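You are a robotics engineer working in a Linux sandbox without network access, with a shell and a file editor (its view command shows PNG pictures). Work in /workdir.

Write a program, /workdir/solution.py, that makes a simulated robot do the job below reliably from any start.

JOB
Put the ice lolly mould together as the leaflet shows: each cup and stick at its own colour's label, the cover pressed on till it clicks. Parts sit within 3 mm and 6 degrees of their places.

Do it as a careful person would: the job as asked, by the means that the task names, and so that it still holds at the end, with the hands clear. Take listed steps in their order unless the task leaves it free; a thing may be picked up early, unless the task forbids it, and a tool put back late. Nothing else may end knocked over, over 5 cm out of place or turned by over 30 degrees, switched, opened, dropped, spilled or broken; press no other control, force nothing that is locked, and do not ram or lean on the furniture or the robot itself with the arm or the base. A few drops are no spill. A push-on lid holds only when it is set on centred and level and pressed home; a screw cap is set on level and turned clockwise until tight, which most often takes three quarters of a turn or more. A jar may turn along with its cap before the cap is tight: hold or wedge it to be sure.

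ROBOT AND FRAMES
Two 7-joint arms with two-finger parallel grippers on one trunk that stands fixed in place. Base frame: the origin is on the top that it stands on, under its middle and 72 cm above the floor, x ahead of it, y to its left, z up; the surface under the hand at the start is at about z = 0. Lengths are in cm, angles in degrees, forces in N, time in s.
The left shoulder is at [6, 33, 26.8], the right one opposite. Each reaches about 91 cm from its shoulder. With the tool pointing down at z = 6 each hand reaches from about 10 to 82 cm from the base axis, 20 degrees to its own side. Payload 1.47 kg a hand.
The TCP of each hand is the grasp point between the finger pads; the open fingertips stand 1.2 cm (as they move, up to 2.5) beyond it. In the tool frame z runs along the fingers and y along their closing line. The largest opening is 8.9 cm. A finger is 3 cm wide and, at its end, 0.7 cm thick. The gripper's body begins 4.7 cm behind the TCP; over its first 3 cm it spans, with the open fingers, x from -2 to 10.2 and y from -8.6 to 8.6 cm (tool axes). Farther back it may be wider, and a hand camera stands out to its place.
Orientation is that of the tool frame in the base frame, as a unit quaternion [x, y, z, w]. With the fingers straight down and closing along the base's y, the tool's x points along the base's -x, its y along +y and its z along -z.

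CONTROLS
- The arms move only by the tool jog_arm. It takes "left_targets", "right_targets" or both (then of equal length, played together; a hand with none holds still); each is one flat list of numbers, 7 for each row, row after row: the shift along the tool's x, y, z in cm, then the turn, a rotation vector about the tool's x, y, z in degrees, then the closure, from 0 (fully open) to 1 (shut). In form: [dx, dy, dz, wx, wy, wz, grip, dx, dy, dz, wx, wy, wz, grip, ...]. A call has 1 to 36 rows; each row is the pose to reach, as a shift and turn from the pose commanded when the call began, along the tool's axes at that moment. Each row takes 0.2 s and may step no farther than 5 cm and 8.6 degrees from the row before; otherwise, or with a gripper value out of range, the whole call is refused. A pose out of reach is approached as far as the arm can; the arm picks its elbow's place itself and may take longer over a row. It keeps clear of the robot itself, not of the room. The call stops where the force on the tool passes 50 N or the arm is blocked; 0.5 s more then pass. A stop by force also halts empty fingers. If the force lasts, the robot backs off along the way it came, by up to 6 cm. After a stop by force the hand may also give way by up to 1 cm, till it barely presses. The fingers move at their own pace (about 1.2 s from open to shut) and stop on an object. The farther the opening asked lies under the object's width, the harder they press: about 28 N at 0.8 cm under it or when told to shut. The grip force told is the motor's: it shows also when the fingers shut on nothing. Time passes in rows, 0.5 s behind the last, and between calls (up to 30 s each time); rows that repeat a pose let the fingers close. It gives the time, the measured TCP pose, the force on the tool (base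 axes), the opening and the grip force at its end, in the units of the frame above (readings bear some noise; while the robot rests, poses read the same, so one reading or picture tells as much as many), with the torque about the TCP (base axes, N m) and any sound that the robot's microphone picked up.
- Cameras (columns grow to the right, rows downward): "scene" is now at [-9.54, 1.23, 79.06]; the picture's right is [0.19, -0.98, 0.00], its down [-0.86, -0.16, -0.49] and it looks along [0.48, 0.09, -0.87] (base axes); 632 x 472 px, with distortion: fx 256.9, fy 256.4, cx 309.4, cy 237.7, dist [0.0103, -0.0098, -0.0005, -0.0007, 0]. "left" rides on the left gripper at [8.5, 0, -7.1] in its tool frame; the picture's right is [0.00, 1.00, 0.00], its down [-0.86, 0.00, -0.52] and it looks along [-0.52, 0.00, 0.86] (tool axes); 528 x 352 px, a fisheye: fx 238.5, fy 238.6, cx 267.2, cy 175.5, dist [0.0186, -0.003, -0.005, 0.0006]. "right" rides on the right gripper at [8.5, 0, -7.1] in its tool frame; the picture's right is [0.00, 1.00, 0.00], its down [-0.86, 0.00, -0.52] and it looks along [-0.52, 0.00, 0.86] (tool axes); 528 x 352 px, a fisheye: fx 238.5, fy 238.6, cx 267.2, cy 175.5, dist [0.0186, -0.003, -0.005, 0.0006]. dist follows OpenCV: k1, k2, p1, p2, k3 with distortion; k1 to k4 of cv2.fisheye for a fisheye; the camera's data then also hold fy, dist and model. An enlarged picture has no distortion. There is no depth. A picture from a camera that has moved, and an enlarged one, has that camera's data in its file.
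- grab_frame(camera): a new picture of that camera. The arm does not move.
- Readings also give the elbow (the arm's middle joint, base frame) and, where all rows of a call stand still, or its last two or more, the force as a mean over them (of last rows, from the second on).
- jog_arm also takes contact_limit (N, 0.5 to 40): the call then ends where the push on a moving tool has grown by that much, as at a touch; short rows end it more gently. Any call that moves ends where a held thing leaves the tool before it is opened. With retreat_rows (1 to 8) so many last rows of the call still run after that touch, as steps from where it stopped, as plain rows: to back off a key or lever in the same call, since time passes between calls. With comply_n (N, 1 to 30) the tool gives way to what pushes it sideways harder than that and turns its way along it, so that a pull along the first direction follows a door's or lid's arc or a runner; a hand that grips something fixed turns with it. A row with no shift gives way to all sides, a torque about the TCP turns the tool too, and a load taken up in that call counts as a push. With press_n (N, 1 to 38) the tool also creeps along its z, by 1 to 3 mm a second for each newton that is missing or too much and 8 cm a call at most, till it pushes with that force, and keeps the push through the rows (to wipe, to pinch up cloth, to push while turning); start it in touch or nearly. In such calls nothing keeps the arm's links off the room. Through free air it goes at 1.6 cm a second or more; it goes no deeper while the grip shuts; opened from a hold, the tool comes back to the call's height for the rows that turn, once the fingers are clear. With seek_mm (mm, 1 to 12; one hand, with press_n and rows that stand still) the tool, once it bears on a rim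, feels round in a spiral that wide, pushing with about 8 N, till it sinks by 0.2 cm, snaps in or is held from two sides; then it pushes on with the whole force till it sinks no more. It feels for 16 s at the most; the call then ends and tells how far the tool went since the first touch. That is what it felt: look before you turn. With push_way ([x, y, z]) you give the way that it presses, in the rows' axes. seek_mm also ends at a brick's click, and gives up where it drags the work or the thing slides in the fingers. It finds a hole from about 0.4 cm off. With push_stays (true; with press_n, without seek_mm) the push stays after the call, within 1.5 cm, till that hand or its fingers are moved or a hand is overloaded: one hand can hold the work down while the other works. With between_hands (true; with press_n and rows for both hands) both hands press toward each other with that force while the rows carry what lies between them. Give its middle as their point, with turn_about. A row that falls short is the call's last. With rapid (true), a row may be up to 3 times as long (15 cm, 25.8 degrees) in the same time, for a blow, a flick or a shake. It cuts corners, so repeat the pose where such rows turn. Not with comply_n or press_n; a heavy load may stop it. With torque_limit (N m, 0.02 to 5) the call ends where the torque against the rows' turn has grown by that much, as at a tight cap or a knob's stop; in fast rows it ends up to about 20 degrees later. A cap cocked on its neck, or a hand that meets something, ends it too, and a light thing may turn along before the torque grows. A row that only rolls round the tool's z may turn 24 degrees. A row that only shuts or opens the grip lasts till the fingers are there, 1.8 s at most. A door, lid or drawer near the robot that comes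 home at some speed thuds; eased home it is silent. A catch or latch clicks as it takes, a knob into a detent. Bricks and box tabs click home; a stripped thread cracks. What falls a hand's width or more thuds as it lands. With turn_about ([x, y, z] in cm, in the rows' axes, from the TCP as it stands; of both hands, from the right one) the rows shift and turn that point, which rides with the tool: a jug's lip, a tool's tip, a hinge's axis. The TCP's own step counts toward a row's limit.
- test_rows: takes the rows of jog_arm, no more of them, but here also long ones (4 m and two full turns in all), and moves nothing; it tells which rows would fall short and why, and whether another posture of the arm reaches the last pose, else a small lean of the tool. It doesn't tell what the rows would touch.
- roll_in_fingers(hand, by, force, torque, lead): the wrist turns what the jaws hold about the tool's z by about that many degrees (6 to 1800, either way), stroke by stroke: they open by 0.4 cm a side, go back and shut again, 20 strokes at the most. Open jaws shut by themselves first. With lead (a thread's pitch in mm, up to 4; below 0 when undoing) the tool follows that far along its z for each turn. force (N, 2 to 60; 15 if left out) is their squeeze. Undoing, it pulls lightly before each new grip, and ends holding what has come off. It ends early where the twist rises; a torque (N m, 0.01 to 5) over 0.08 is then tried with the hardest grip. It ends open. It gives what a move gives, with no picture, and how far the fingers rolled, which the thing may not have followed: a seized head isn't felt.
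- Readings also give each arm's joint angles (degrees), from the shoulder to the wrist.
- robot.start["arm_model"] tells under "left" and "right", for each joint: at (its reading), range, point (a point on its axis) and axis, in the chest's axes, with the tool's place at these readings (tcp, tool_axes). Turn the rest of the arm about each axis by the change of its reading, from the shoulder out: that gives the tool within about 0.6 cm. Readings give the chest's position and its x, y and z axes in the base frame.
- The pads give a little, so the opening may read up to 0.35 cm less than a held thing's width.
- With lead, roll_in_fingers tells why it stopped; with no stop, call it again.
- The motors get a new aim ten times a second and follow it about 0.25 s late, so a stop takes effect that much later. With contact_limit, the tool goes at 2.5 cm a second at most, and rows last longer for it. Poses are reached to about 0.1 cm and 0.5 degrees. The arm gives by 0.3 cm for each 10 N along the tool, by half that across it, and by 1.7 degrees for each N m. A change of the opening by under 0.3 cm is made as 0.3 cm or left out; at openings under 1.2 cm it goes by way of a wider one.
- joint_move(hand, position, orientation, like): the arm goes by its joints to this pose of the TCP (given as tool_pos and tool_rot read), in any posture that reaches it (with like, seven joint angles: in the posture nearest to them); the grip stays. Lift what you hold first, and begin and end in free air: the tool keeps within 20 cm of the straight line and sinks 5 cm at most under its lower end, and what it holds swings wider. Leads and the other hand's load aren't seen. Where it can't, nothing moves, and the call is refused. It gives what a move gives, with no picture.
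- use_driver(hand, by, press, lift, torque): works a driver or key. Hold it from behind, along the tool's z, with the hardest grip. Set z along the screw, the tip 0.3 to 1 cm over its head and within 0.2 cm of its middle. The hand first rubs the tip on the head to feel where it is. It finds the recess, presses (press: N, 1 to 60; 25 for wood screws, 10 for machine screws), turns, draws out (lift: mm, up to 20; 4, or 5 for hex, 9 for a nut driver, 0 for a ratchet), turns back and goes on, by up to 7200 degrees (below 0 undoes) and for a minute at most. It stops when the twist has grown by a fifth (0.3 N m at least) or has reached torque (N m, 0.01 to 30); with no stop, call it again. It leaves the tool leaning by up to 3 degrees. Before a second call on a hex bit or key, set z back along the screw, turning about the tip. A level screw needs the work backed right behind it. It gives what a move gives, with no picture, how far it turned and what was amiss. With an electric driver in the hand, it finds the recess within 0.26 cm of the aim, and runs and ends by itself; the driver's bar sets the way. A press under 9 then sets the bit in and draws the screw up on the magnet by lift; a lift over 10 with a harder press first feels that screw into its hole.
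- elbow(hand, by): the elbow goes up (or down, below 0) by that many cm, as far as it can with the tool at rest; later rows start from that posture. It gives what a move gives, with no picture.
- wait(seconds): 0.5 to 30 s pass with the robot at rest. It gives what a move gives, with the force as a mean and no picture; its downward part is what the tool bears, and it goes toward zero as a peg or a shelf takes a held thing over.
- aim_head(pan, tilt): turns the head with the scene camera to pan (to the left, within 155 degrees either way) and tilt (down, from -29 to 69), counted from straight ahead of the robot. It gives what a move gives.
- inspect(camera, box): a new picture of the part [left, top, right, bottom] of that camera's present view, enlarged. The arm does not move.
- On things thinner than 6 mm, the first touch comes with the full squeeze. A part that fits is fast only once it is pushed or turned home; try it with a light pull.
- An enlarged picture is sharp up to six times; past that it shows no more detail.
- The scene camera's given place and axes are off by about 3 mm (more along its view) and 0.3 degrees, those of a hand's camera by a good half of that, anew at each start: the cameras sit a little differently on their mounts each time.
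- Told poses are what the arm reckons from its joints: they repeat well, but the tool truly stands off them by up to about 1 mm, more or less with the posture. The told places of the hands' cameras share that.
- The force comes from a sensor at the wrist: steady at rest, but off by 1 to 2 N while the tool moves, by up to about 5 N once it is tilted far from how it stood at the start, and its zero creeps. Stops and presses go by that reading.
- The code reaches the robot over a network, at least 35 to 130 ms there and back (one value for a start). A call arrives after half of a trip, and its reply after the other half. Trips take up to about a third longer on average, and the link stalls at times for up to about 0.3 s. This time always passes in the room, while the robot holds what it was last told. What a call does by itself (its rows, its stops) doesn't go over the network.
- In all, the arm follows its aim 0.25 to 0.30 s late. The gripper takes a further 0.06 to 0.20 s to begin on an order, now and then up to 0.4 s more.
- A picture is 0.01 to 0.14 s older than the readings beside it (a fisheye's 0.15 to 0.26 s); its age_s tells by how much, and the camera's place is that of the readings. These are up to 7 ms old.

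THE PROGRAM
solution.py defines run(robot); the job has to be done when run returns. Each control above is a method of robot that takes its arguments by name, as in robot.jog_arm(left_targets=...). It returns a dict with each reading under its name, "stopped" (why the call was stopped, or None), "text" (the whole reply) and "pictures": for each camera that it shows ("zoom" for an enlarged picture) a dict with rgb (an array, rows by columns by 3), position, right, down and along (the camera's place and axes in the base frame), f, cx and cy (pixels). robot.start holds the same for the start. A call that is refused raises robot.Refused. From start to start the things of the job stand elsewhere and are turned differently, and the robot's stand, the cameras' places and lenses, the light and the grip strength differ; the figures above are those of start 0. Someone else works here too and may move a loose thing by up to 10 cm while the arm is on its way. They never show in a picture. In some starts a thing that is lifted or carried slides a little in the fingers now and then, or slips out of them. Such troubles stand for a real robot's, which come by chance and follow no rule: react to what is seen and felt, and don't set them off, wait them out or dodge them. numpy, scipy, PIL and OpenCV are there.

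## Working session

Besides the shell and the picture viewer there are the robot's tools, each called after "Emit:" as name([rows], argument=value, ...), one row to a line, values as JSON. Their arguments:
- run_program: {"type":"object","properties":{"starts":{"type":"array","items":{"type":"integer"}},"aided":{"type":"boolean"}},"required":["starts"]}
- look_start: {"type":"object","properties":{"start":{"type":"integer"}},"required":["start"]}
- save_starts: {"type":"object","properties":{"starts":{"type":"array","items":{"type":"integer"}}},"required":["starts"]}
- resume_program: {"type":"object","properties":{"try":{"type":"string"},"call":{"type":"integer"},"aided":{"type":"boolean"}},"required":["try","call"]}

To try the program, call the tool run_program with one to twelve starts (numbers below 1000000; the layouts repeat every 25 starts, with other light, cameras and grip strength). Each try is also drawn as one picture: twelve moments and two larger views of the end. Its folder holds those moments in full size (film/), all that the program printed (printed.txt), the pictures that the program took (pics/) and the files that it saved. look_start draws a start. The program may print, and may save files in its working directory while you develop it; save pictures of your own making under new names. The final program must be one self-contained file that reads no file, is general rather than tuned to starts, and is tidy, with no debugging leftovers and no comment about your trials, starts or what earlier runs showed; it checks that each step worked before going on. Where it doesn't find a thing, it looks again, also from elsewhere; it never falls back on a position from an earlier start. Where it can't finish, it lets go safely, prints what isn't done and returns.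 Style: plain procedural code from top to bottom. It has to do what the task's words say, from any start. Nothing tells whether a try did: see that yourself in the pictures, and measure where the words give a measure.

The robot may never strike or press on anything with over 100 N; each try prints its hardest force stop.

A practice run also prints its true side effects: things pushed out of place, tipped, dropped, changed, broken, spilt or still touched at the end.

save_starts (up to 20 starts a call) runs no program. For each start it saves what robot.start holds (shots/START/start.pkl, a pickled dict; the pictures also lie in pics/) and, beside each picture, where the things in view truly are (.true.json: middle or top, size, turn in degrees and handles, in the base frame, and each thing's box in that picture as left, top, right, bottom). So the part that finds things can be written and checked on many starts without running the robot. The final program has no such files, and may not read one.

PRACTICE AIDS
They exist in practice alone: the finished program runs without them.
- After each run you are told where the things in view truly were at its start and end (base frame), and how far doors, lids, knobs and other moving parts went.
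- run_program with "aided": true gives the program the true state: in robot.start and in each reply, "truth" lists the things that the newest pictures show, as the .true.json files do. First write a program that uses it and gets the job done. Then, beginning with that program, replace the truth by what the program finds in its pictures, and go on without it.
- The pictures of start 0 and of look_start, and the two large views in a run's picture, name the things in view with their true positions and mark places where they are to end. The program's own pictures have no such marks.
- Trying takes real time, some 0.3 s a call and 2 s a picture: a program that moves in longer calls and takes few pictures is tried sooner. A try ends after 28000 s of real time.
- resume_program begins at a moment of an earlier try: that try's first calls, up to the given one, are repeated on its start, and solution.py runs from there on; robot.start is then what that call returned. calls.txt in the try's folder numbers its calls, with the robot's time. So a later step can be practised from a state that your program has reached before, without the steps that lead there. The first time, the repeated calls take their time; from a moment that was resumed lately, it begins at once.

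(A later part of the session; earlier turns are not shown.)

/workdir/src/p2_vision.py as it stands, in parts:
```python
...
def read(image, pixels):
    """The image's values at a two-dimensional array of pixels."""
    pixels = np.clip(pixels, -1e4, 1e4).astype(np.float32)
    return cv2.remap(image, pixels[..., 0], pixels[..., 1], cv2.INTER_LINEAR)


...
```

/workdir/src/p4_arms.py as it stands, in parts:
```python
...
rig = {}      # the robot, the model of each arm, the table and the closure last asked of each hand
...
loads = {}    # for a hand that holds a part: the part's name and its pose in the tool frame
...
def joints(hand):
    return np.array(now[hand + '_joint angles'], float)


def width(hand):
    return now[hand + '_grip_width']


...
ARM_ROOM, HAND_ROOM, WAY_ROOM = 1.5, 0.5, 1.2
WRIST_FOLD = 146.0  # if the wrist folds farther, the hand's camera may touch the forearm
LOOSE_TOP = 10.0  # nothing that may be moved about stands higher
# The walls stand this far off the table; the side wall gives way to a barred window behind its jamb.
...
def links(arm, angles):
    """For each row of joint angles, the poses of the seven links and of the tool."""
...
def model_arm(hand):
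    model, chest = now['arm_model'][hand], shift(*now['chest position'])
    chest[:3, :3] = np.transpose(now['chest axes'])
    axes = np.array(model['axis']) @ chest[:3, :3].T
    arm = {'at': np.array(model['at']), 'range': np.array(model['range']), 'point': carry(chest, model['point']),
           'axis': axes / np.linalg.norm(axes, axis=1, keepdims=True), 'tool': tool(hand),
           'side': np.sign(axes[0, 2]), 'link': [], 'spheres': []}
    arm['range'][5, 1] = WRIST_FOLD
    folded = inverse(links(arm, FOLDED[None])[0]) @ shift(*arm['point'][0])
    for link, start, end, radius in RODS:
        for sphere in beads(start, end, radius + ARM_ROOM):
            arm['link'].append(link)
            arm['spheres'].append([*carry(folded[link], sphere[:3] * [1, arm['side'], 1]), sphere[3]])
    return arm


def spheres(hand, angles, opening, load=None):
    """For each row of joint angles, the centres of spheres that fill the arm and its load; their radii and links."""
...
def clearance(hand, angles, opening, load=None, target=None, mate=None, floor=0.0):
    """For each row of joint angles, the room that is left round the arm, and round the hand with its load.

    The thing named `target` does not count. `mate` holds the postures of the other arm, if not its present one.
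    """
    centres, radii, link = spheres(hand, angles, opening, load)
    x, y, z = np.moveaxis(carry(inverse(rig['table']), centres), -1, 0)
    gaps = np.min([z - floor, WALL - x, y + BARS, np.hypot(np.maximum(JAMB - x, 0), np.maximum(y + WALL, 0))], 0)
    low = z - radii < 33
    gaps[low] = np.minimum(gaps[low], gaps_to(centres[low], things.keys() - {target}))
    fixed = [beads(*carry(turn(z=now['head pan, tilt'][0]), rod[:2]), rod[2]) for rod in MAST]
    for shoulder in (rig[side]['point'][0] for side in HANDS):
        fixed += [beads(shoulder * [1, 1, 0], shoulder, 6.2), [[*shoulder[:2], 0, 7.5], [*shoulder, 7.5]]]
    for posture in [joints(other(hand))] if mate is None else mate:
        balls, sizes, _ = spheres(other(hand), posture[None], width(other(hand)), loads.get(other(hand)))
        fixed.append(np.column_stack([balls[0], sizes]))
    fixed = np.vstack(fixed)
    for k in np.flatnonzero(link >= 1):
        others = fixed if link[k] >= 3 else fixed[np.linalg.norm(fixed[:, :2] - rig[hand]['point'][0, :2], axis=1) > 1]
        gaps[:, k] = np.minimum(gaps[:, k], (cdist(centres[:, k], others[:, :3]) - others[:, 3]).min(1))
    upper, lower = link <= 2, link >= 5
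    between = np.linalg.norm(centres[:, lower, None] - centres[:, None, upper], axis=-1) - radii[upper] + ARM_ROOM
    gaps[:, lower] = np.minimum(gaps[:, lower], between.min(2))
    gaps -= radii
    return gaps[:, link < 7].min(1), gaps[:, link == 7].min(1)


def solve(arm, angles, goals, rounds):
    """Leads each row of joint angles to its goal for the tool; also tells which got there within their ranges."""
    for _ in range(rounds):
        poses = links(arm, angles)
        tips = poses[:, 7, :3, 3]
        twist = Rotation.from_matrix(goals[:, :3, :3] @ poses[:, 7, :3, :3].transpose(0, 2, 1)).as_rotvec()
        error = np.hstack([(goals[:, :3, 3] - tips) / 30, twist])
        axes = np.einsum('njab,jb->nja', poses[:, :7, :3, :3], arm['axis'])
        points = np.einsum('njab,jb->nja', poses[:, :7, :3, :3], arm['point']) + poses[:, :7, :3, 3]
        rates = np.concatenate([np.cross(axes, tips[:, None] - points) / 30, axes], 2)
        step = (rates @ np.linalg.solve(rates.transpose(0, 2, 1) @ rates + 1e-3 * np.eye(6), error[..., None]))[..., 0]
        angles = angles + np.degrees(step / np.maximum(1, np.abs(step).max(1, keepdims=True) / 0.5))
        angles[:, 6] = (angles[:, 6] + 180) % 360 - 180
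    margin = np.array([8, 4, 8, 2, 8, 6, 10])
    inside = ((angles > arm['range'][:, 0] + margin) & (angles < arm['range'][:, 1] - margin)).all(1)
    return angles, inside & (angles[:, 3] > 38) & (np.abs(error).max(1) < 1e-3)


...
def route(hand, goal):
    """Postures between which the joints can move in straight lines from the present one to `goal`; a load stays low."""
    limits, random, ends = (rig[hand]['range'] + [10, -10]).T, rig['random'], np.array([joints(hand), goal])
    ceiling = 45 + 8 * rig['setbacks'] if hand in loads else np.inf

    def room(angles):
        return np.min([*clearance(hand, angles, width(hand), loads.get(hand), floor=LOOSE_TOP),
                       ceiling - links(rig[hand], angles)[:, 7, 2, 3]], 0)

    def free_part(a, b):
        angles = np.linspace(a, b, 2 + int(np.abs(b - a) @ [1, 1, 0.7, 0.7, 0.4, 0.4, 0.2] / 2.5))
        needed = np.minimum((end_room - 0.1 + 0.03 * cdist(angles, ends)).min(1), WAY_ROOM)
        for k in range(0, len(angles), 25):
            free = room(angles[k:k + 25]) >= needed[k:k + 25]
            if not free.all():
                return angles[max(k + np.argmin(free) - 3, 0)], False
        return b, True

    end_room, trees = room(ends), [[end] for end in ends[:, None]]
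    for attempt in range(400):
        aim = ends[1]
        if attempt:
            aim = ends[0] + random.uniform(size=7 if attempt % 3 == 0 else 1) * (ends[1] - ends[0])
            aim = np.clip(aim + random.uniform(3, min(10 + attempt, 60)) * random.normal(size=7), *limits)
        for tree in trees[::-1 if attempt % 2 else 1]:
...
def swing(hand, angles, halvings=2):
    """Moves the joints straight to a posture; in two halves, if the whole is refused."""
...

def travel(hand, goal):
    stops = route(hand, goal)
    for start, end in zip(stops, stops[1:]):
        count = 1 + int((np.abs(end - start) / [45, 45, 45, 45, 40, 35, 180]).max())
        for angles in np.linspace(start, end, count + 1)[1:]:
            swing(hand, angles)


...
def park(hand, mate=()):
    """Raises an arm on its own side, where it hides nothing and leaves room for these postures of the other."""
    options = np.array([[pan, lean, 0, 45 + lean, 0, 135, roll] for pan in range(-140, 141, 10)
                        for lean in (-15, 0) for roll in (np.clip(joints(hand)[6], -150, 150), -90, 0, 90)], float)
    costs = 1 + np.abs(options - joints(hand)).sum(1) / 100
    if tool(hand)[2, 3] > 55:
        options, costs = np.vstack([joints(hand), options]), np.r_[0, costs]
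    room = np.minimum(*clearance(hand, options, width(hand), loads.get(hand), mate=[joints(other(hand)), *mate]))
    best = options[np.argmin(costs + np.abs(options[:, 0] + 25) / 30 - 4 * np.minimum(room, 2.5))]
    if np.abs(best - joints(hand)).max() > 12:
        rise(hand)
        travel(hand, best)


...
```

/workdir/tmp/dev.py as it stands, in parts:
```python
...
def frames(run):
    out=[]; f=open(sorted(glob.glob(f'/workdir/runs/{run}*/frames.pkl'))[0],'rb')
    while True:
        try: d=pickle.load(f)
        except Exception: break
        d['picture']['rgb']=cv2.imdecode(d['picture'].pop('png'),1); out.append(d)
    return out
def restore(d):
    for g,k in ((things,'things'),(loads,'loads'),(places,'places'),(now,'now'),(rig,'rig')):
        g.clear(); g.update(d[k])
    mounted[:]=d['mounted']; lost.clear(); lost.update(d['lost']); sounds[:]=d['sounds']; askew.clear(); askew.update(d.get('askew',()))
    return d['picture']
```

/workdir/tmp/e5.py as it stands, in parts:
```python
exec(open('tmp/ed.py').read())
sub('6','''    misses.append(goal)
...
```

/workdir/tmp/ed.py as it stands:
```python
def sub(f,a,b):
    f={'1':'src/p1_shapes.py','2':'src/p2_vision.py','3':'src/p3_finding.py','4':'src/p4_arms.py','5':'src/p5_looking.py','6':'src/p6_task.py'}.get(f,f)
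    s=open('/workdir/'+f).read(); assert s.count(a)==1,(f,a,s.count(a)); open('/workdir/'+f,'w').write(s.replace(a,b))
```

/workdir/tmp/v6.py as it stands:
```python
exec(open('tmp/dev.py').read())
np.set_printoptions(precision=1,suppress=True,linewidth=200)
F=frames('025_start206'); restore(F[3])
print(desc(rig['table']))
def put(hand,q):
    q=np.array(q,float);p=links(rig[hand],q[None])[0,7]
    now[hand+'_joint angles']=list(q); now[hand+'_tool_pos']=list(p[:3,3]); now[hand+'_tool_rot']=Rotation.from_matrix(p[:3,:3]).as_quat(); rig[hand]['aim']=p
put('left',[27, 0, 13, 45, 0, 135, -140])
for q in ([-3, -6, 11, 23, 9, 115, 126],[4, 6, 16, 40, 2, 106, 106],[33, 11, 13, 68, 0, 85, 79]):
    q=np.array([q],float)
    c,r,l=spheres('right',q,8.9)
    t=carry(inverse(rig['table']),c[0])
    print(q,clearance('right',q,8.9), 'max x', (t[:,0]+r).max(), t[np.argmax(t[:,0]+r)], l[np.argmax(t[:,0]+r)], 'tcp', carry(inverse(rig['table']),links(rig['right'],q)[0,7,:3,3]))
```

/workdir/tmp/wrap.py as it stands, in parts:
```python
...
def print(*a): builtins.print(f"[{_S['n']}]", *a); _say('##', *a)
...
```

```bash
cd /workdir && cat > tmp/v7.py <<'E'
import re,glob,numpy as np
ok=[]
for f in sorted(glob.glob('runs/0[12]*/log.txt')):
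    prev={}
    for l in open(f):
        m=re.match(r'(\d+) t\d+ (joint_move|jog_arm) (\w+) .* q (\[.*?\]) (?:dq (\d+))?',l)
        if m:
            q=np.array(eval(m[4]),float)
            if m[5] and m[3] in prev and 'stopped' not in l: ok.append((f[5:-8],m[1],m[3],prev[m[3]],q,int(m[5])))
            prev[m[3]]=q
D=np.array([o[5] for o in ok]); Q=np.array([o[4] for o in ok]); P=np.array([o[3] for o in ok])
print(len(D),np.histogram(D,[0,2,4,8,15,30,200])[0])
for name,v,bins in (('J2',np.abs(Q[:,1]),[0,1,3,6,10,15,25,90]),('J4',Q[:,3],[0,28,34,40,50,70,200]),('J6',np.abs(Q[:,5]),[0,10,20,40,200])):
    for a,b in zip(bins,bins[1:]):
        s=(v>=a)&(v<b)
        print(name,a,b,s.sum(),np.histogram(D[s],[0,2,4,8,15,30,200])[0])
for o in ok:
    if o[5]>=8 and abs(o[4][1])>=3: print(o[0],o[1],o[2],o[3].astype(int),o[4].astype(int),o[5])
E
python tmp/v7.py | cut -c1-150 | head -90
```

```text
5524 [2617 1420  702  414  322   48]
J2 0 1 458 [ 20  20  56 127 202  33]
J2 1 3 386 [ 35  46  73 122  97  13]
J2 3 6 549 [102 134 159 132  21   1]
J2 6 10 593 [237 202 130  23   1   0]
J2 10 15 805 [394 277 131   3   0   0]
J2 15 25 1675 [1015  537  118    5    0    0]
J2 25 90 1058 [814 204  35   2   1   1]
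J4 0 28 85 [ 6 21 48  5  4  1]
J4 28 34 476 [138 250  79   8   1   0]
J4 34 40 46 [16 18 11  1  0  0]
J4 40 50 490 [ 55  37  42 106 216  34]
J4 50 70 718 [439 185  51  35   6   1]
J4 70 200 3709 [1963  909  471  259   95   12]
J6 0 10 15 [7 6 2 0 0 0]
J6 10 20 24 [16  3  4  1  0  0]
J6 20 40 38 [21 12  4  0  0  1]
J6 40 200 5447 [2573 1399  692  413  322   47]
011_start0 17 right [ 48   6 -14  91   2  95 131] [ 40   3 -19  69   2 130 129] 13
011_start0 219 right [ 13  -5  27  24 -13  96 153] [  7   7  21  51  10 104 148] 9
011_start1 161 right [ -8   0   9 125   0  55 -52] [ -6   6  11 124  27  90  -7] 8
011_start3 6 right [  10  -20   -4   62   -2  118 -154] [   8  -14   -1   28   -5  136 -148] 8
011_start3 19 left [  21  -12    8  134    2   57 -124] [  10   -6   -4   90    0   96 -124] 9
012_start1 12 left [ 10   2  -4  81   0  97 -65] [ 24   4   8 117  -1  59  10] 8
012_start1 171 right [ 40  -8  -2 132  84  74  58] [ 30  -4 -11  88  41 104  58] 10
012_start2 11 left [   6    3  -17   78    1   99 -133] [  10    4  -12  113    1   63 -117] 8
012_start2 142 left [ 41   7  -4 119   0  54  41] [ 24   4 -17  82   1  94  40] 15
012_start2 177 left [  9   0 -29  45   0 135  41] [ 28  -4  -6  73  -3 106  81] 9
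012_start3 12 left [ -3  -6   6  74   0  97 -63] [  7   3  17 119  -1  59  12] 16
012_start5 5 right [  10  -21   -4   65   -2  116 -154] [   8  -14    0   28   -5  136 -148] 8
012_start6 28 left [  5  -2  -5  75   6 107 -98] [ 14  -4   4 106  14  78 -98] 9
012_start8 166 left [  17   -8   -5  108   -2   80 -150] [  10   -4  -12   77   -1  107 -149] 12
014_start5 5 right [   9  -21   -4   65   -2  116 -154] [   8  -16   -1   31   -5  134 -148] 8
015_start11 68 left [ -1 -11  -6 128  -2  63 -83] [  9  -3   8 120   0  63 -40] 8
015_start11 184 left [ 48 -20  12 130  -9  47 -61] [ 33   3   0 113   0  64  65] 12
015_start11 196 right [ 36  15 -20  70  31 137  22] [ 49  -3  -8  41   3 136  19] 19
015_start12 144 left [ 23  -5  -7 105  -1  80  36] [ 14  -3 -15  75  -1 107  36] 12
015_start13 30 left [39 11  5 86 11 90 52] [ 20   6 -10  65   6 113  51] 11
015_start13 40 left [ 29   2   3  79   0  99 105] [ 78   5   6 113  -1  63 157] 9
015_start13 235 left [ 46   7  -1 119   0  54  36] [ 27   4 -16  82   1  95  36] 15
015_start13 259 right [ 33  10  13 115  -3  55  56] [15  5 -2 81 -1 95 56] 9
015_start14 11 left [ 13   2 -18  79   0  99 -88] [ 20   4 -11 113   1  63 -47] 10
015_start2 11 left [   6    3  -17   78    1   99 -133] [  10    5  -12  113    1   63 -117] 8
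015_start2 33 right [ -17  -15    0   30   -2  135 -138] [  -2    6   18   49   -8  116 -132] 12
015_start2 149 left [ 42   7  -6 119   1  54  41] [ 26   3 -19  82   1  95  40] 16
015_start2 231 left [ 28  -8  -7 136  -1  52  28] [ 20  -5 -12 106  -1  80  29] 8
015_start2 232 left [ 20  -5 -12 106  -1  80  29] [ 13  -3 -18  75  -1 107  29] 17
015_start3 12 left [  1  -7   2  76   0  96 -63] [ 11   3  14 119  -1  58  12] 14
015_start3 115 left [ 17   0 -36  46   0 135 -50] [ 38   5 -10  81   0  94 -47] 10
015_start3 139 left [  5  16  -5  94  36 116  40] [ -1   8 -10  69  19 126  39] 8
015_start5 5 right [  10  -21   -5   65   -2  116 -154] [   8  -16    0   31   -6  134 -148] 8
015_start5 78 left [  6  -6 -17 117  50 121  47] [  3  -3 -18  81  25 128  47] 14
015_start5 235 left [ 23  -6 -13 124 -36   8  20] [ 15  -3 -19  85 -18  71  19] 16
015_start6 190 left [  57  -13   24  129    6   63 -152] [ 39  -3  11 119   1  63   3] 11
015_start7 131 left [ 34 -23  14 147  -9  71 -40] [ 40   4  -7 120 -18  68 -49] 8
015_start8 103 right [ 33 -18  19 120   4  46   6] [ 53   6  22  89  -3  40 -11] 10
015_start8 134 left [ 15 -14   0  29  -4 135 -71] [ 26   3   8  59  -3 102 -98] 8
015_start9 65 left [ 11  -7  -2 107  -1  79 -78] [  4  -4  -9  76  -1 107 -78] 9
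015_start9 175 right [ 29  -5   3 133   0  52  31] [15 -3 -9 89  0 94 32] 11
015_start9 201 right [ 24  -2  -4  69  -1 106  63] [37 -5 14 92 -1 77 99] 10
015_start9 260 right [ 36  10  10 115  -2  55  45] [18  5 -6 80  0 95 44] 11
016_start0 164 left [ 46   5  -3 121 -19  65 -53] [ 52   3   9 124  -1  53 -90] 10
016_start0 219 right [ 50  -4  10  51  -1  66 -35] [ 39 -16  16  29   6  67 -46] 8
016_start15 95 left [ 21 -10   6 111   3  78 -78] [ 26  -5  12  78   2 107 -79] 10
016_start15 99 right [   6  -28   25   26  -22  120 -147] [   3  -34   33   19  -25  114 -150] 8
016_start15 100 right [   3  -34   33   19  -25  114 -150] [   6  -40   44   17  -34  107 -150] 10
016_start16 11 left [ -17  -16    0   32   -2  134 -140] [ -4  -3   8  70   0  97 -59] 8
016_start16 145 left [ 12  -7  -1 107   0  80  43] [  5  -4  -9  76   0 107  43] 9
016_start16 225 left [ 37   8   2 117   0  54  53] [ 20   4 -12  81   1  94  52] 12
016_start17 18 left [-14  -2  13 118   0  64 -77] [  2  -3  29 120   2  63 -59] 13
016_start17 59 left [ 13 -12  -2 129  -1  63 -18] [ 25  -3   7 120   0  63 -58] 8
016_start17 80 left [  8  -6   0 123   0  63 -66] [ 19  -3  12 120   1  63 -58] 12
016_start18 12 left [  5  -7   6  94   0  84 -43] [ 17  -4   8 126   1  58   5] 9
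016_start18 144 right [  7  -9   3  62   1 107 -47] [28 -3 14 93  1 80 38] 14
016_start19 146 right [ 36   7  10 119  -2  54  51] [ 15   5  -5 121   0  54  14] 9
016_start19 159 left [  0   0 -21  45   0 135 -44] [ 20   5   0  60  -1 116 -65] 13
016_start20 72 left [ 46   6   0 121   0  52 -43] [ 32   3 -10  83   1  94 -43] 10
016_start20 74 right [-31 -15   0  30   1 135 139] [-13   3  18  42  -1 116 107] 18
016_start20 201 left [ 46   6   0 120   0  54  47] [ 27   3 -15  82   1  94  47] 15
016_start20 225 right [ 34   8  13 118  -2  54  46] [16  4 -3 82  0 94 45] 10
016_start21 75 left [ 16  -8  -6 109  -1  79 -67] [  9  -4 -13  77  -1 107 -66] 11
016_start21 87 left [ 73  21   4  81  -2  78 -58] [ 50   3  -8  55   0 107 -59] 10
016_start21 90 right [  28  -10   24   31    2  138 -153] [  41   -3   44   31    5  142 -157] 16
016_start22 23 left [ -11  -17    0   70    0  107 -148] [ -12  -16   -1   32   -5  134 -145] 8
016_start22 225 left [52 29  7 86 16 12 30] [ 66  10   0 121  11 -16  17] 8
016_start22 252 right [ 32   7  11 118  -1  54  43] [14  4 -4 81  0 95 43] 9
016_start23 21 left [-17  -4   0 120   0  64  -6] [  4  -3  16 120   1  63 -73] 14
016_start23 38 right [ -3  -8  40  56  54 124 -12] [  4  -5  48  65  70 119  35] 9
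017_start29 24 left [-10 -22  -1  69  -1 113 -98] [-12 -15  -1  31  -5 135 -95] 8
017_start29 269 right [  9 -15  14  58  -9 125 -74] [ 28   5  21  68  -8 101 -22] 8Exception ignored on flushing sys.stdout:
BrokenPipeError: [Errno 32] Broken pipe
```

```bash
cd /workdir && sed -n 60,125p runs/025_start206/log.txt | cut -c1-220; for r in 015_start6 023_start106 023_start181; do echo $r; cat runs/$r/printed.txt | cut -c1-160; done
```

```text
      refit cover (14.86 20.84 0.02 yaw -142.4 tilt 0.0) share 0.92 moved 0.04 0.1 err 0.06 0.24 0.02 ang 0.4 truetilt 0
24 t48 jog_arm right (14.86 20.81 7.42 yaw 37.7 tilt 179.8) w 7.6 F [0.0, -0.1, 0.2] q [72, 26, 9, 110, -6, 45, 47]   
25 t50 jog_arm right (14.88 20.84 4.19 yaw 37.7 tilt 179.9) w 7.6 F [0.1, 0.1, 0.1] q [72, 29, 9, 110, -7, 41, 47] guarded off [0.03 0.   1.21] [0.1 0.1 0.1]  
26 t52 jog_arm right (14.92 20.77 8.21 yaw 37.7 tilt 179.8) w 7.6 F [0.5, -0.3, -0.1] q [72, 25, 10, 110, -6, 46, 47]  off [ 0.07 -0.07  1.23] [ 0.1 -0.1  0.1]  
## Trying again: the fingers met something on their way to the cover.
27 t53 jog_arm right (14.94 20.76 16.18 yaw 37.7 tilt 179.8) w 7.6 F [0.3, 0.0, -0.1] q [71, 18, 11, 105, -4, 57, 46]  off [ 0.06 -0.03  1.22] [0.1 0.1 0.1]  
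--- mount cover
--- survey cover
28 t56 joint_move right (37.27 15.03 22.55 yaw 16.3 tilt 174.3) w 7.6 F [0.2, -0.1, 0.0] q [45, 26, 14, 83, -4, 77, 43] dq 0  
29 t58 joint_move right (54.59 -2.29 29.11 yaw -5.6 tilt 168.4) w 7.6 F [0.2, 0.0, 0.2] q [20, 33, 16, 61, -4, 97, 40] dq 1  
30 t60 joint_move right (43.24 -13.87 60.13 yaw -20.5 tilt 168.5) w 7.6 F [0.0, -0.1, 0.3] q [16, 4, 13, 48, -2, 116, 48] dq 5 off [-0.17  0.07  0.09] [ 0.  -0.3  0.2]  
31 t61 joint_move right (15.45 -23.34 74.01 yaw -39.4 tilt 146.3) w 7.6 F [0.0, 0.0, 0.5] q [4, -24, 19, 34, -1, 136, 56] dq 1 off [-0.21  0.09  0.09] [ 0.3 -0.3 -0. ]  
32 t63 joint_move right (22.76 -39.10 73.97 yaw -69.8 tilt 150.0) w 7.6 F [0.3, -0.2, 0.1] q [-19, -15, 0, 30, -1, 135, 46] dq 1  
33 picture #7 scene zoom f 612
34 picture #8 scene zoom f 629
35 picture #9 scene zoom f 714
      locate rack (28.92 -7.81 -0.02 yaw -137.6 tilt 0.0) share 0.85 err 0.52 0.29 -0.02 ang 0.6 truetilt 0 1.5s
      locate rack (28.86 -7.78 -0.02 yaw -137.3 tilt 0.0) share 0.84 err 0.46 0.32 -0.02 ang 0.3 truetilt 0 1.4s
      locate rack (28.88 -7.78 -0.02 yaw -137.3 tilt 0.0) share 0.82 err 0.48 0.32 -0.02 ang 0.3 truetilt 0 1.3s
      locate wood stand (6.88 -11.89 -0.02 yaw -139.5 tilt 0.0) share 0.76  0.8s
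      locate wood stand (6.89 -11.88 -0.02 yaw -139.6 tilt 0.0) share 0.73  0.8s
      locate yellow cup (47.81 20.11 -0.01 yaw 40.5 tilt 0.0) share 0.99 err 0.61 0.41 -0.01 ang 0.5 truetilt 0 1.0s
      locate yellow cup (47.83 20.12 -0.02 yaw 40.5 tilt 0.0) share 0.97 err 0.63 0.41 -0.02 ang 0.5 truetilt 0 0.8s
      locate purple cup (36.87 22.82 -0.02 yaw 4.8 tilt 0.0) share 0.99 err 0.56 0.32 -0.02 ang 0.2 truetilt 0 0.7s
      locate purple cup (36.88 22.83 -0.02 yaw 4.8 tilt 0.0) share 0.99 err 0.58 0.33 -0.02 ang 0.2 truetilt 0 0.4s
      locate green cup (43.13 7.65 -0.02 yaw 41.9 tilt 0.0) share 1.00 err 0.53 0.35 -0.02 ang 0.1 truetilt 0 0.4s
      locate green cup (43.15 7.64 -0.02 yaw 42.1 tilt 0.0) share 1.00 err 0.54 0.34 -0.02 ang 0.1 truetilt 0 0.9s
      locate orange cup (43.42 31.29 -0.01 yaw 77.4 tilt 0.0) share 1.00 err 0.62 0.39 -0.01 ang 0.4 truetilt 0 0.7s
      locate orange cup (43.43 31.29 -0.01 yaw 77.3 tilt 0.0) share 1.00 err 0.63 0.39 -0.01 ang 0.3 truetilt 0 0.6s
      locate cover (28.31 -7.97 6.98 yaw -137.1 tilt 0.0) share 0.56 err 13.51 -28.57 6.98 ang 4.9 truetilt 0 1.0s
      locate cover (15.33 20.92 -0.00 yaw -142.2 tilt 0.0) share 0.85 err 0.53 0.32 -0.00 ang 0.2 truetilt 0 1.4s
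      locate cover (22.57 26.53 0.00 yaw -142.1 tilt 0.0) share 0.45 err 7.77 5.93 0.00 ang 0.1 truetilt 0 1.0s
      locate yellow stick (8.68 -10.19 0.57 yaw 40.0 tilt 0.0) share 1.00 err 0.58 0.31 -0.03 ang 1.0 truetilt 0 0.5s
      locate yellow stick (8.72 -10.19 0.57 yaw 40.5 tilt 0.0) share 1.00 err 0.62 0.31 -0.03 ang 0.5 truetilt 0 1.3s
      locate yellow stick (39.74 -12.50 0.60 yaw 35.8 tilt 0.0) share 0.54 err 31.64 -2.00 -0.00 ang 5.2 truetilt 0 0.6s
      locate purple stick (1.10 -16.65 0.59 yaw 41.1 tilt 0.0) share 1.00 err 0.60 0.35 -0.01 ang 0.1 truetilt 0 0.6s
      locate purple stick (1.13 -16.66 0.59 yaw 41.2 tilt 0.0) share 1.00 err 0.63 0.34 -0.01 ang 0.2 truetilt 0 0.9s
      locate green stick (12.43 -6.93 0.60 yaw 39.4 tilt 0.0) share 1.00 err 0.53 0.27 -0.00 ang 1.6 truetilt 0 0.8s
      locate green stick (12.42 -6.90 0.60 yaw 40.7 tilt 0.0) share 0.97 err 0.52 0.30 0.00 ang 0.3 truetilt 0 0.9s
      locate orange stick (4.91 -13.45 0.57 yaw 40.3 tilt 0.0) share 1.00 err 0.61 0.25 -0.03 ang 0.7 truetilt 0 0.5s
      locate orange stick (4.94 -13.45 0.57 yaw 40.3 tilt 0.0) share 0.97 err 0.64 0.25 -0.03 ang 0.7 truetilt 0 0.6s
36 t74 joint_move left (17.45 19.51 74.01 yaw 174.2 tilt 150.0) w 8.89 F [0.3, 0.3, -0.4] q [50, -15, 0, 29, 0, 135, -140] dq 1  
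37 t76 joint_move right (34.57 -17.65 68.00 yaw -55.7 tilt 155.5) w 7.6 F [0.0, -0.5, 0.1] q [20, -12, 10, 54, -5, 115, 81] dq 1  
38 t78 joint_move right (31.36 5.30 49.47 yaw -48.4 tilt 167.6) w 7.6 F [0.3, -0.1, 0.0] q [48, -7, 9, 83, -3, 91, 106] dq 1  
39 t80 joint_move right (10.45 14.23 26.00 yaw -45.0 tilt 179.9) w 7.6 F [0.3, -0.2, -0.1] q [60, 0, 25, 112, 0, 68, 130] dq 15  
40 picture #10 right wide f 238
      locate cover (14.96 20.79 -0.01 yaw -142.3 tilt 0.0) share 0.95 err 0.16 0.19 -0.01 ang 0.3 truetilt 0 0.5s
      ASKEW cover views 2 (14.91 20.86 -0.02 yaw -142.2 tilt 3.5) share 0.96 err 0.11 0.26 -0.02 ang 3.5 truetilt 0 0.6s
--- pick_up cover
41 t88 joint_move right (11.60 16.77 14.32 yaw 38.3 tilt 171.9) w 7.6 F [0.1, 0.0, 0.3] q [77, 16, 9, 110, -7, 62, 51] dq 2  
42 t89 joint_move right (12.55 18.97 16.44 yaw 37.8 tilt 179.7) w 7.6 F [0.1, 0.1, -0.1] q [74, 14, 10, 111, -3, 56, 47] dq 2  
43 t90 jog_arm right (12.58 18.96 16.44 yaw 37.8 tilt 179.6) w 7.6 F [0.0, 0.0, -0.2] q [74, 14, 10, 111, -3, 56, 47]   
44 picture #11 right wide f 238
      locate cover (14.86 20.87 0.00 yaw -142.4 tilt 0.0) share 0.90 err 0.06 0.27 0.00 ang 0.4 truetilt 0 1.0s
45 t92 jog_arm right (12.48 19.00 13.01 yaw 37.8 tilt 179.7) w 7.6 F [0.1, -0.2, 0.3] q [74, 17, 10, 113, -4, 51, 48]   
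46 t95 jog_arm right (12.49 19.05 7.52 yaw 37.8 tilt 179.6) w 7.6 F [0.2, -0.2, 0.1] q [72, 22, 12, 115, -7, 43, 50] guarded  
47 picture #12 right zoom f 249
      refit cover (14.85 20.82 0.01 yaw -142.4 tilt 0.0) share 0.88 moved 0.05 0.0 err 0.05 0.22 0.01 ang 0.4 truetilt 0
      refit cover (14.85 20.82 0.01 yaw -142.4 tilt 0.0) share 0.88 moved 0.05 0.0 err 0.05 0.22 0.01 ang 0.4 truetilt 0
48 t96 jog_arm right (12.48 19.03 7.51 yaw 37.8 tilt 179.6) w 7.6 F [0.2, 0.0, -0.1] q [72, 22, 12, 115, -7, 43, 50]   
49 t99 jog_arm right (12.45 18.96 2.91 yaw 37.8 tilt 179.7) w 7.6 F [0.4, -0.2, 0.1] q [72, 28, 11, 116, -9, 37, 51] guarded  
50 t100 jog_arm right (12.45 18.97 3.04 yaw 37.8 tilt 179.8) w 5.62 F [0.2, -0.5, 0.2] q [72, 28, 11, 116, -9, 37, 51]   
51 t103 jog_arm right (12.45 18.96 17.54 yaw 37.8 tilt 179.7) w 5.62 F [0.1, -0.2, -1.2] q [70, 13, 14, 110, -4, 57, 48]   
52 t105 joint_move right (24.29 -4.61 17.64 yaw 1.8 tilt 179.8) w 5.62 F [0.1, -0.2, -0.7] q [58, -22, -1, 148, -1, 54, 56] dq 3 off [-0.05  0.1   0.1 ] [-0.2  0.1  0.2]  
53 t108 jog_arm right (26.35 -8.75 17.55 yaw 1.7 tilt 179.8) w 7.18 F [-0.2, 0.0, -0.2] q [55, -27, -5, 151, -3, 55, 50]   
## Trying again: TEST DROP of the cover at u=0.9.
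015_start6
[141] Trying again: the yellow stick stopped 5.4 cm short of its place.
[222] Trying again: the orange stick does not sit in its place.
[228] mounted 9 pictures 62 real 490 sim 378.0
023_start106
[229] mounted 9 pictures 58 real 461 sim 390.0
023_start181
[104] Trying again: the cover has been moved.
[109] Trying again: the cover or a thing near it has been moved.
[231] mounted 9 pictures 61 real 475 sim 387.9
```

```bash
cd /workdir && cat tmp/ed.py && cat > tmp/e1.py <<'E'
exec(open('tmp/ed.py').read())
sub('4','''    limits, random, ends = (rig[hand]['range'] + [10, -10]).T, rig['random'], np.array([joints(hand), goal])
    ceiling = 45 + 8 * rig['setbacks'] if hand in loads else np.inf

    def room(angles):
        return np.min([*clearance(hand, angles, width(hand), loads.get(hand), floor=LOOSE_TOP),
                       ceiling - links(rig[hand], angles)[:, 7, 2, 3]], 0)

    def free_part(a, b):
        angles = np.linspace(a, b, 2 + int(np.abs(b - a) @ [1, 1, 0.7, 0.7, 0.4, 0.4, 0.2] / 2.5))
        needed = np.minimum((end_room - 0.1 + 0.03 * cdist(angles, ends)).min(1), WAY_ROOM)
        for k in range(0, len(angles), 25):
            free = room(angles[k:k + 25]) >= needed[k:k + 25]
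''','''    limits, random, ends = (rig[hand]['range'] + [10, -10]).T, rig['random'], np.array([joints(hand), goal])
    ceiling = 45 + 8 * rig['setbacks'] if hand in loads else np.inf

    def room(angles):
        """The room round the arm, round the hand and under the ceiling. A hand that is high up strays farther."""
        arm_room, hand_room = clearance(hand, angles, width(hand), loads.get(hand), floor=LOOSE_TOP)
        height = links(rig[hand], angles)[:, 7, 2, 3]
        return np.column_stack([arm_room, hand_room - np.clip((height - 35) / 5, 0, 3), ceiling - height])

    def free_part(a, b):
        angles = np.linspace(a, b, 2 + int(np.abs(b - a) @ [1, 1, 0.7, 0.7, 0.4, 0.4, 0.2] / 2.5))
        needed = np.minimum((end_room - 0.1 + 0.03 * cdist(angles, ends)[..., None]).min(1), WAY_ROOM)
        for k in range(0, len(angles), 25):
            free = (room(angles[k:k + 25]) >= needed[k:k + 25]).all(1)
''')
sub('4','''def travel(hand, goal):
    stops = route(hand, goal)
    for start, end in zip(stops, stops[1:]):
        count = 1 + int((np.abs(end - start) / [45, 45, 45, 45, 40, 35, 180]).max())
        for angles in np.linspace(start, end, count + 1)[1:]:
            swing(hand, angles)
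''','''def travel(hand, goal, replans=3):
    """Follows a route in short swings; seeks a new one if the arm takes another posture than it was asked to."""
    stops, postures = route(hand, goal), []
    for start, end in zip(stops, stops[1:]):
        count = 1 + int((np.abs(end - start) / [45, 45, 45, 45, 40, 35, 180]).max())
        postures += list(np.linspace(start, end, count + 1)[1:])
    while postures:
        angles = postures.pop(0)
        swing(hand, angles)
        if postures and replans and np.abs(joints(hand) - angles).max() > 15:
            return travel(hand, goal, replans - 1)
''')
sub('4','''    arm['range'][5, 1] = WRIST_FOLD
''','''    arm['range'][3, 0], arm['range'][5, 1] = ELBOW_STRETCH, WRIST_FOLD
''')
sub('4','''WRIST_FOLD = 146.0  # if the wrist folds farther, the hand's camera may touch the forearm
''','''ELBOW_STRETCH = 30.0  # near a straight elbow the arm does not keep to a posture
WRIST_FOLD = 146.0  # if the wrist folds farther, the hand's camera may touch the forearm
''')
sub('4','''    margin = np.array([8, 4, 8, 2, 8, 6, 10])
    inside = ((angles > arm['range'][:, 0] + margin) & (angles < arm['range'][:, 1] - margin)).all(1)
    return angles, inside & (angles[:, 3] > 38) & (np.abs(error).max(1) < 1e-3)
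''','''    low, high = arm['range'].T + [[8, 4, 8, 8, 8, 6, 10], [-8, -4, -8, -2, -8, -6, -10]]
    return angles, ((low < angles) & (angles < high)).all(1) & (np.abs(error).max(1) < 1e-3)
''')
sub('4','''    options = np.array([[pan, lean, 0, 45 + lean, 0, 135, roll] for pan in range(-140, 141, 10)
                        for lean in (-15, 0) for roll''','''    options = np.array([[pan, lean, 0, 40, 0, 135, roll] for pan in range(-140, 141, 10)
                        for lean in (-24, -10) for roll''')
E
python tmp/e1.py && cat >> tmp/v6.py <<'E'
F=frames('025_start206'); restore(F[5])
q=np.array([[72, 29, 9, 110, -7, 41, 47.]])
print(clearance('right',q,7.6,None,'cover'))
c,r,l=spheres('right',q,7.6)
d=np.linalg.norm(c[0,:,:2]-rig['left']['point'][0][:2],axis=1)-r
k=d.argmin(); print(d[k],c[0,k],r[k],l[k])
for k in np.argsort(d)[:6]: print(d[k],c[0,k],r[k],l[k])
print(rig['right']['range'])
E
python tmp/v6.py | tail -16; grep -n "F \[" runs/025_start200/log.txt | grep stopped | grep "50 N\|53 N\|limit at" | cut -c1-260; grep -n "limit at" runs/025_start206/log.txt | cut -c1-260
```

```text
def sub(f,a,b):
    f={'1':'src/p1_shapes.py','2':'src/p2_vision.py','3':'src/p3_finding.py','4':'src/p4_arms.py','5':'src/p5_looking.py','6':'src/p6_task.py'}.get(f,f)
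    s=open('/workdir/'+f).read(); assert s.count(a)==1,(f,a,s.count(a)); open('/workdir/'+f,'w').write(s.replace(a,b))
[[33. 11. 13. 68.  0. 85. 79.]] (array([2.7]), array([7.5])) max x -12.213967442644318 [-18.2  42.3  63.9] 3 tcp [-27.4  79.9  47.3]
(array([1.6]), array([0.4]))
6.479636418217522 [11.2 26.3  9.4] 2.0 7
6.479636418217522 [11.2 26.3  9.4] 2.0 7
7.385538728410057 [11.8 25.4 11.6] 2.2 7
8.574364955745073 [12.1 25.1  7.5] 1.4 7
9.506612118444362 [15.2 21.  21.4] 5.6 5
9.52066914779277 [15.1 20.9 26.1] 5.6 5
9.534857476987657 [15.1 20.9 30.9] 5.6 5
[[-175.  175.]
 [-116.  118.]
 [-175.  175.]
 [  -3.  181.]
 [-175.  175.]
 [ -95.  146.]
 [-175.  175.]]
44:13 t27 joint_move right (48.76 -17.58 67.40 yaw -82.9 tilt 150.5) w 8.89 F [-1.3, -0.6, 1.6] q [4, 6, 16, 40, 2, 106, 106] dq 36 stopped (right hand): the force on the tool passed its limit at 50 N ( 
45:## Trying again: the right arm was stopped on its way: stopped (right hand): the force on the tool passed its limit at 50 N (the readings are from after the stop); the commanded pose is now the measured one.
```

```bash
cd /workdir && python - <<'E'
exec(open('tmp/ed.py').read())
sub('4','shoulder, 6.2), [[*shoulder[:2], 0, 7.5], [*shoulder, 7.5]]]','shoulder, 6.9), [[*shoulder[:2], 0, 7.8], [*shoulder, 7.5]]]')
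E
cat runs/025_start200/printed.txt | cut -c1-200; grep -n "stopped" runs/025_start200/log.txt runs/025_start206/log.txt | grep -v guarded | cut -c1-260
```

```text
[26] Trying again: TEST DROP of the cover at u=0.0.
[52] Trying again: TEST DROP of the cover at u=0.8.
[66] Trying again: neither hand can get at the cover.
[89] Trying again: neither hand can get at the cover.
[112] Trying again: the rack has been moved.
[137] Trying again: the cover does not sit in its place.
[154] Trying again: the cover has not clicked.
[175] Trying again: the cover does not sit in its place.
[213] mounted 1 pictures 47 real 504 sim 369.6
runs/025_start200/log.txt:374:152 t277 jog_arm left (37.11 10.04 11.93 yaw -15.7 tilt 179.4) w 0.0 F [-0.3, 0.0, 0.2] q [13, -6, 23, 143, 4, 43, 17]  stopped in row 1 (left hand): the force on the tool passed its limit a 
runs/025_start200/log.txt:401:173 t308 jog_arm right (37.06 10.57 11.41 yaw 164.6 tilt 179.6) w 0.0 F [0.1, 0.2, 0.0] q [53, 20, 2, 111, -1, 49, -110]  stopped in row 1 (right hand): the force on the tool passed its limit  
runs/025_start206/log.txt:44:13 t27 joint_move right (48.76 -17.58 67.40 yaw -82.9 tilt 150.5) w 8.89 F [-1.3, -0.6, 1.6] q [4, 6, 16, 40, 2, 106, 106] dq 36 stopped (right hand): the force on the tool passed its limit at 50 N ( 
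runs/025_start206/log.txt:45:## Trying again: the right arm was stopped on its way: stopped (right hand): the force on the tool passed its limit at 50 N (the readings are from after the stop); the commanded pose is now the measured one.
runs/025_start206/log.txt:469:200 t364 jog_arm left (32.32 -6.99 12.09 yaw -139.0 tilt 178.4) w 0.0 F [0.3, -0.4, 0.3] q [54, 9, 3, 125, -2, 45, -81]  stopped in row 1 (left hand): the force on the tool passed its limit a 
```

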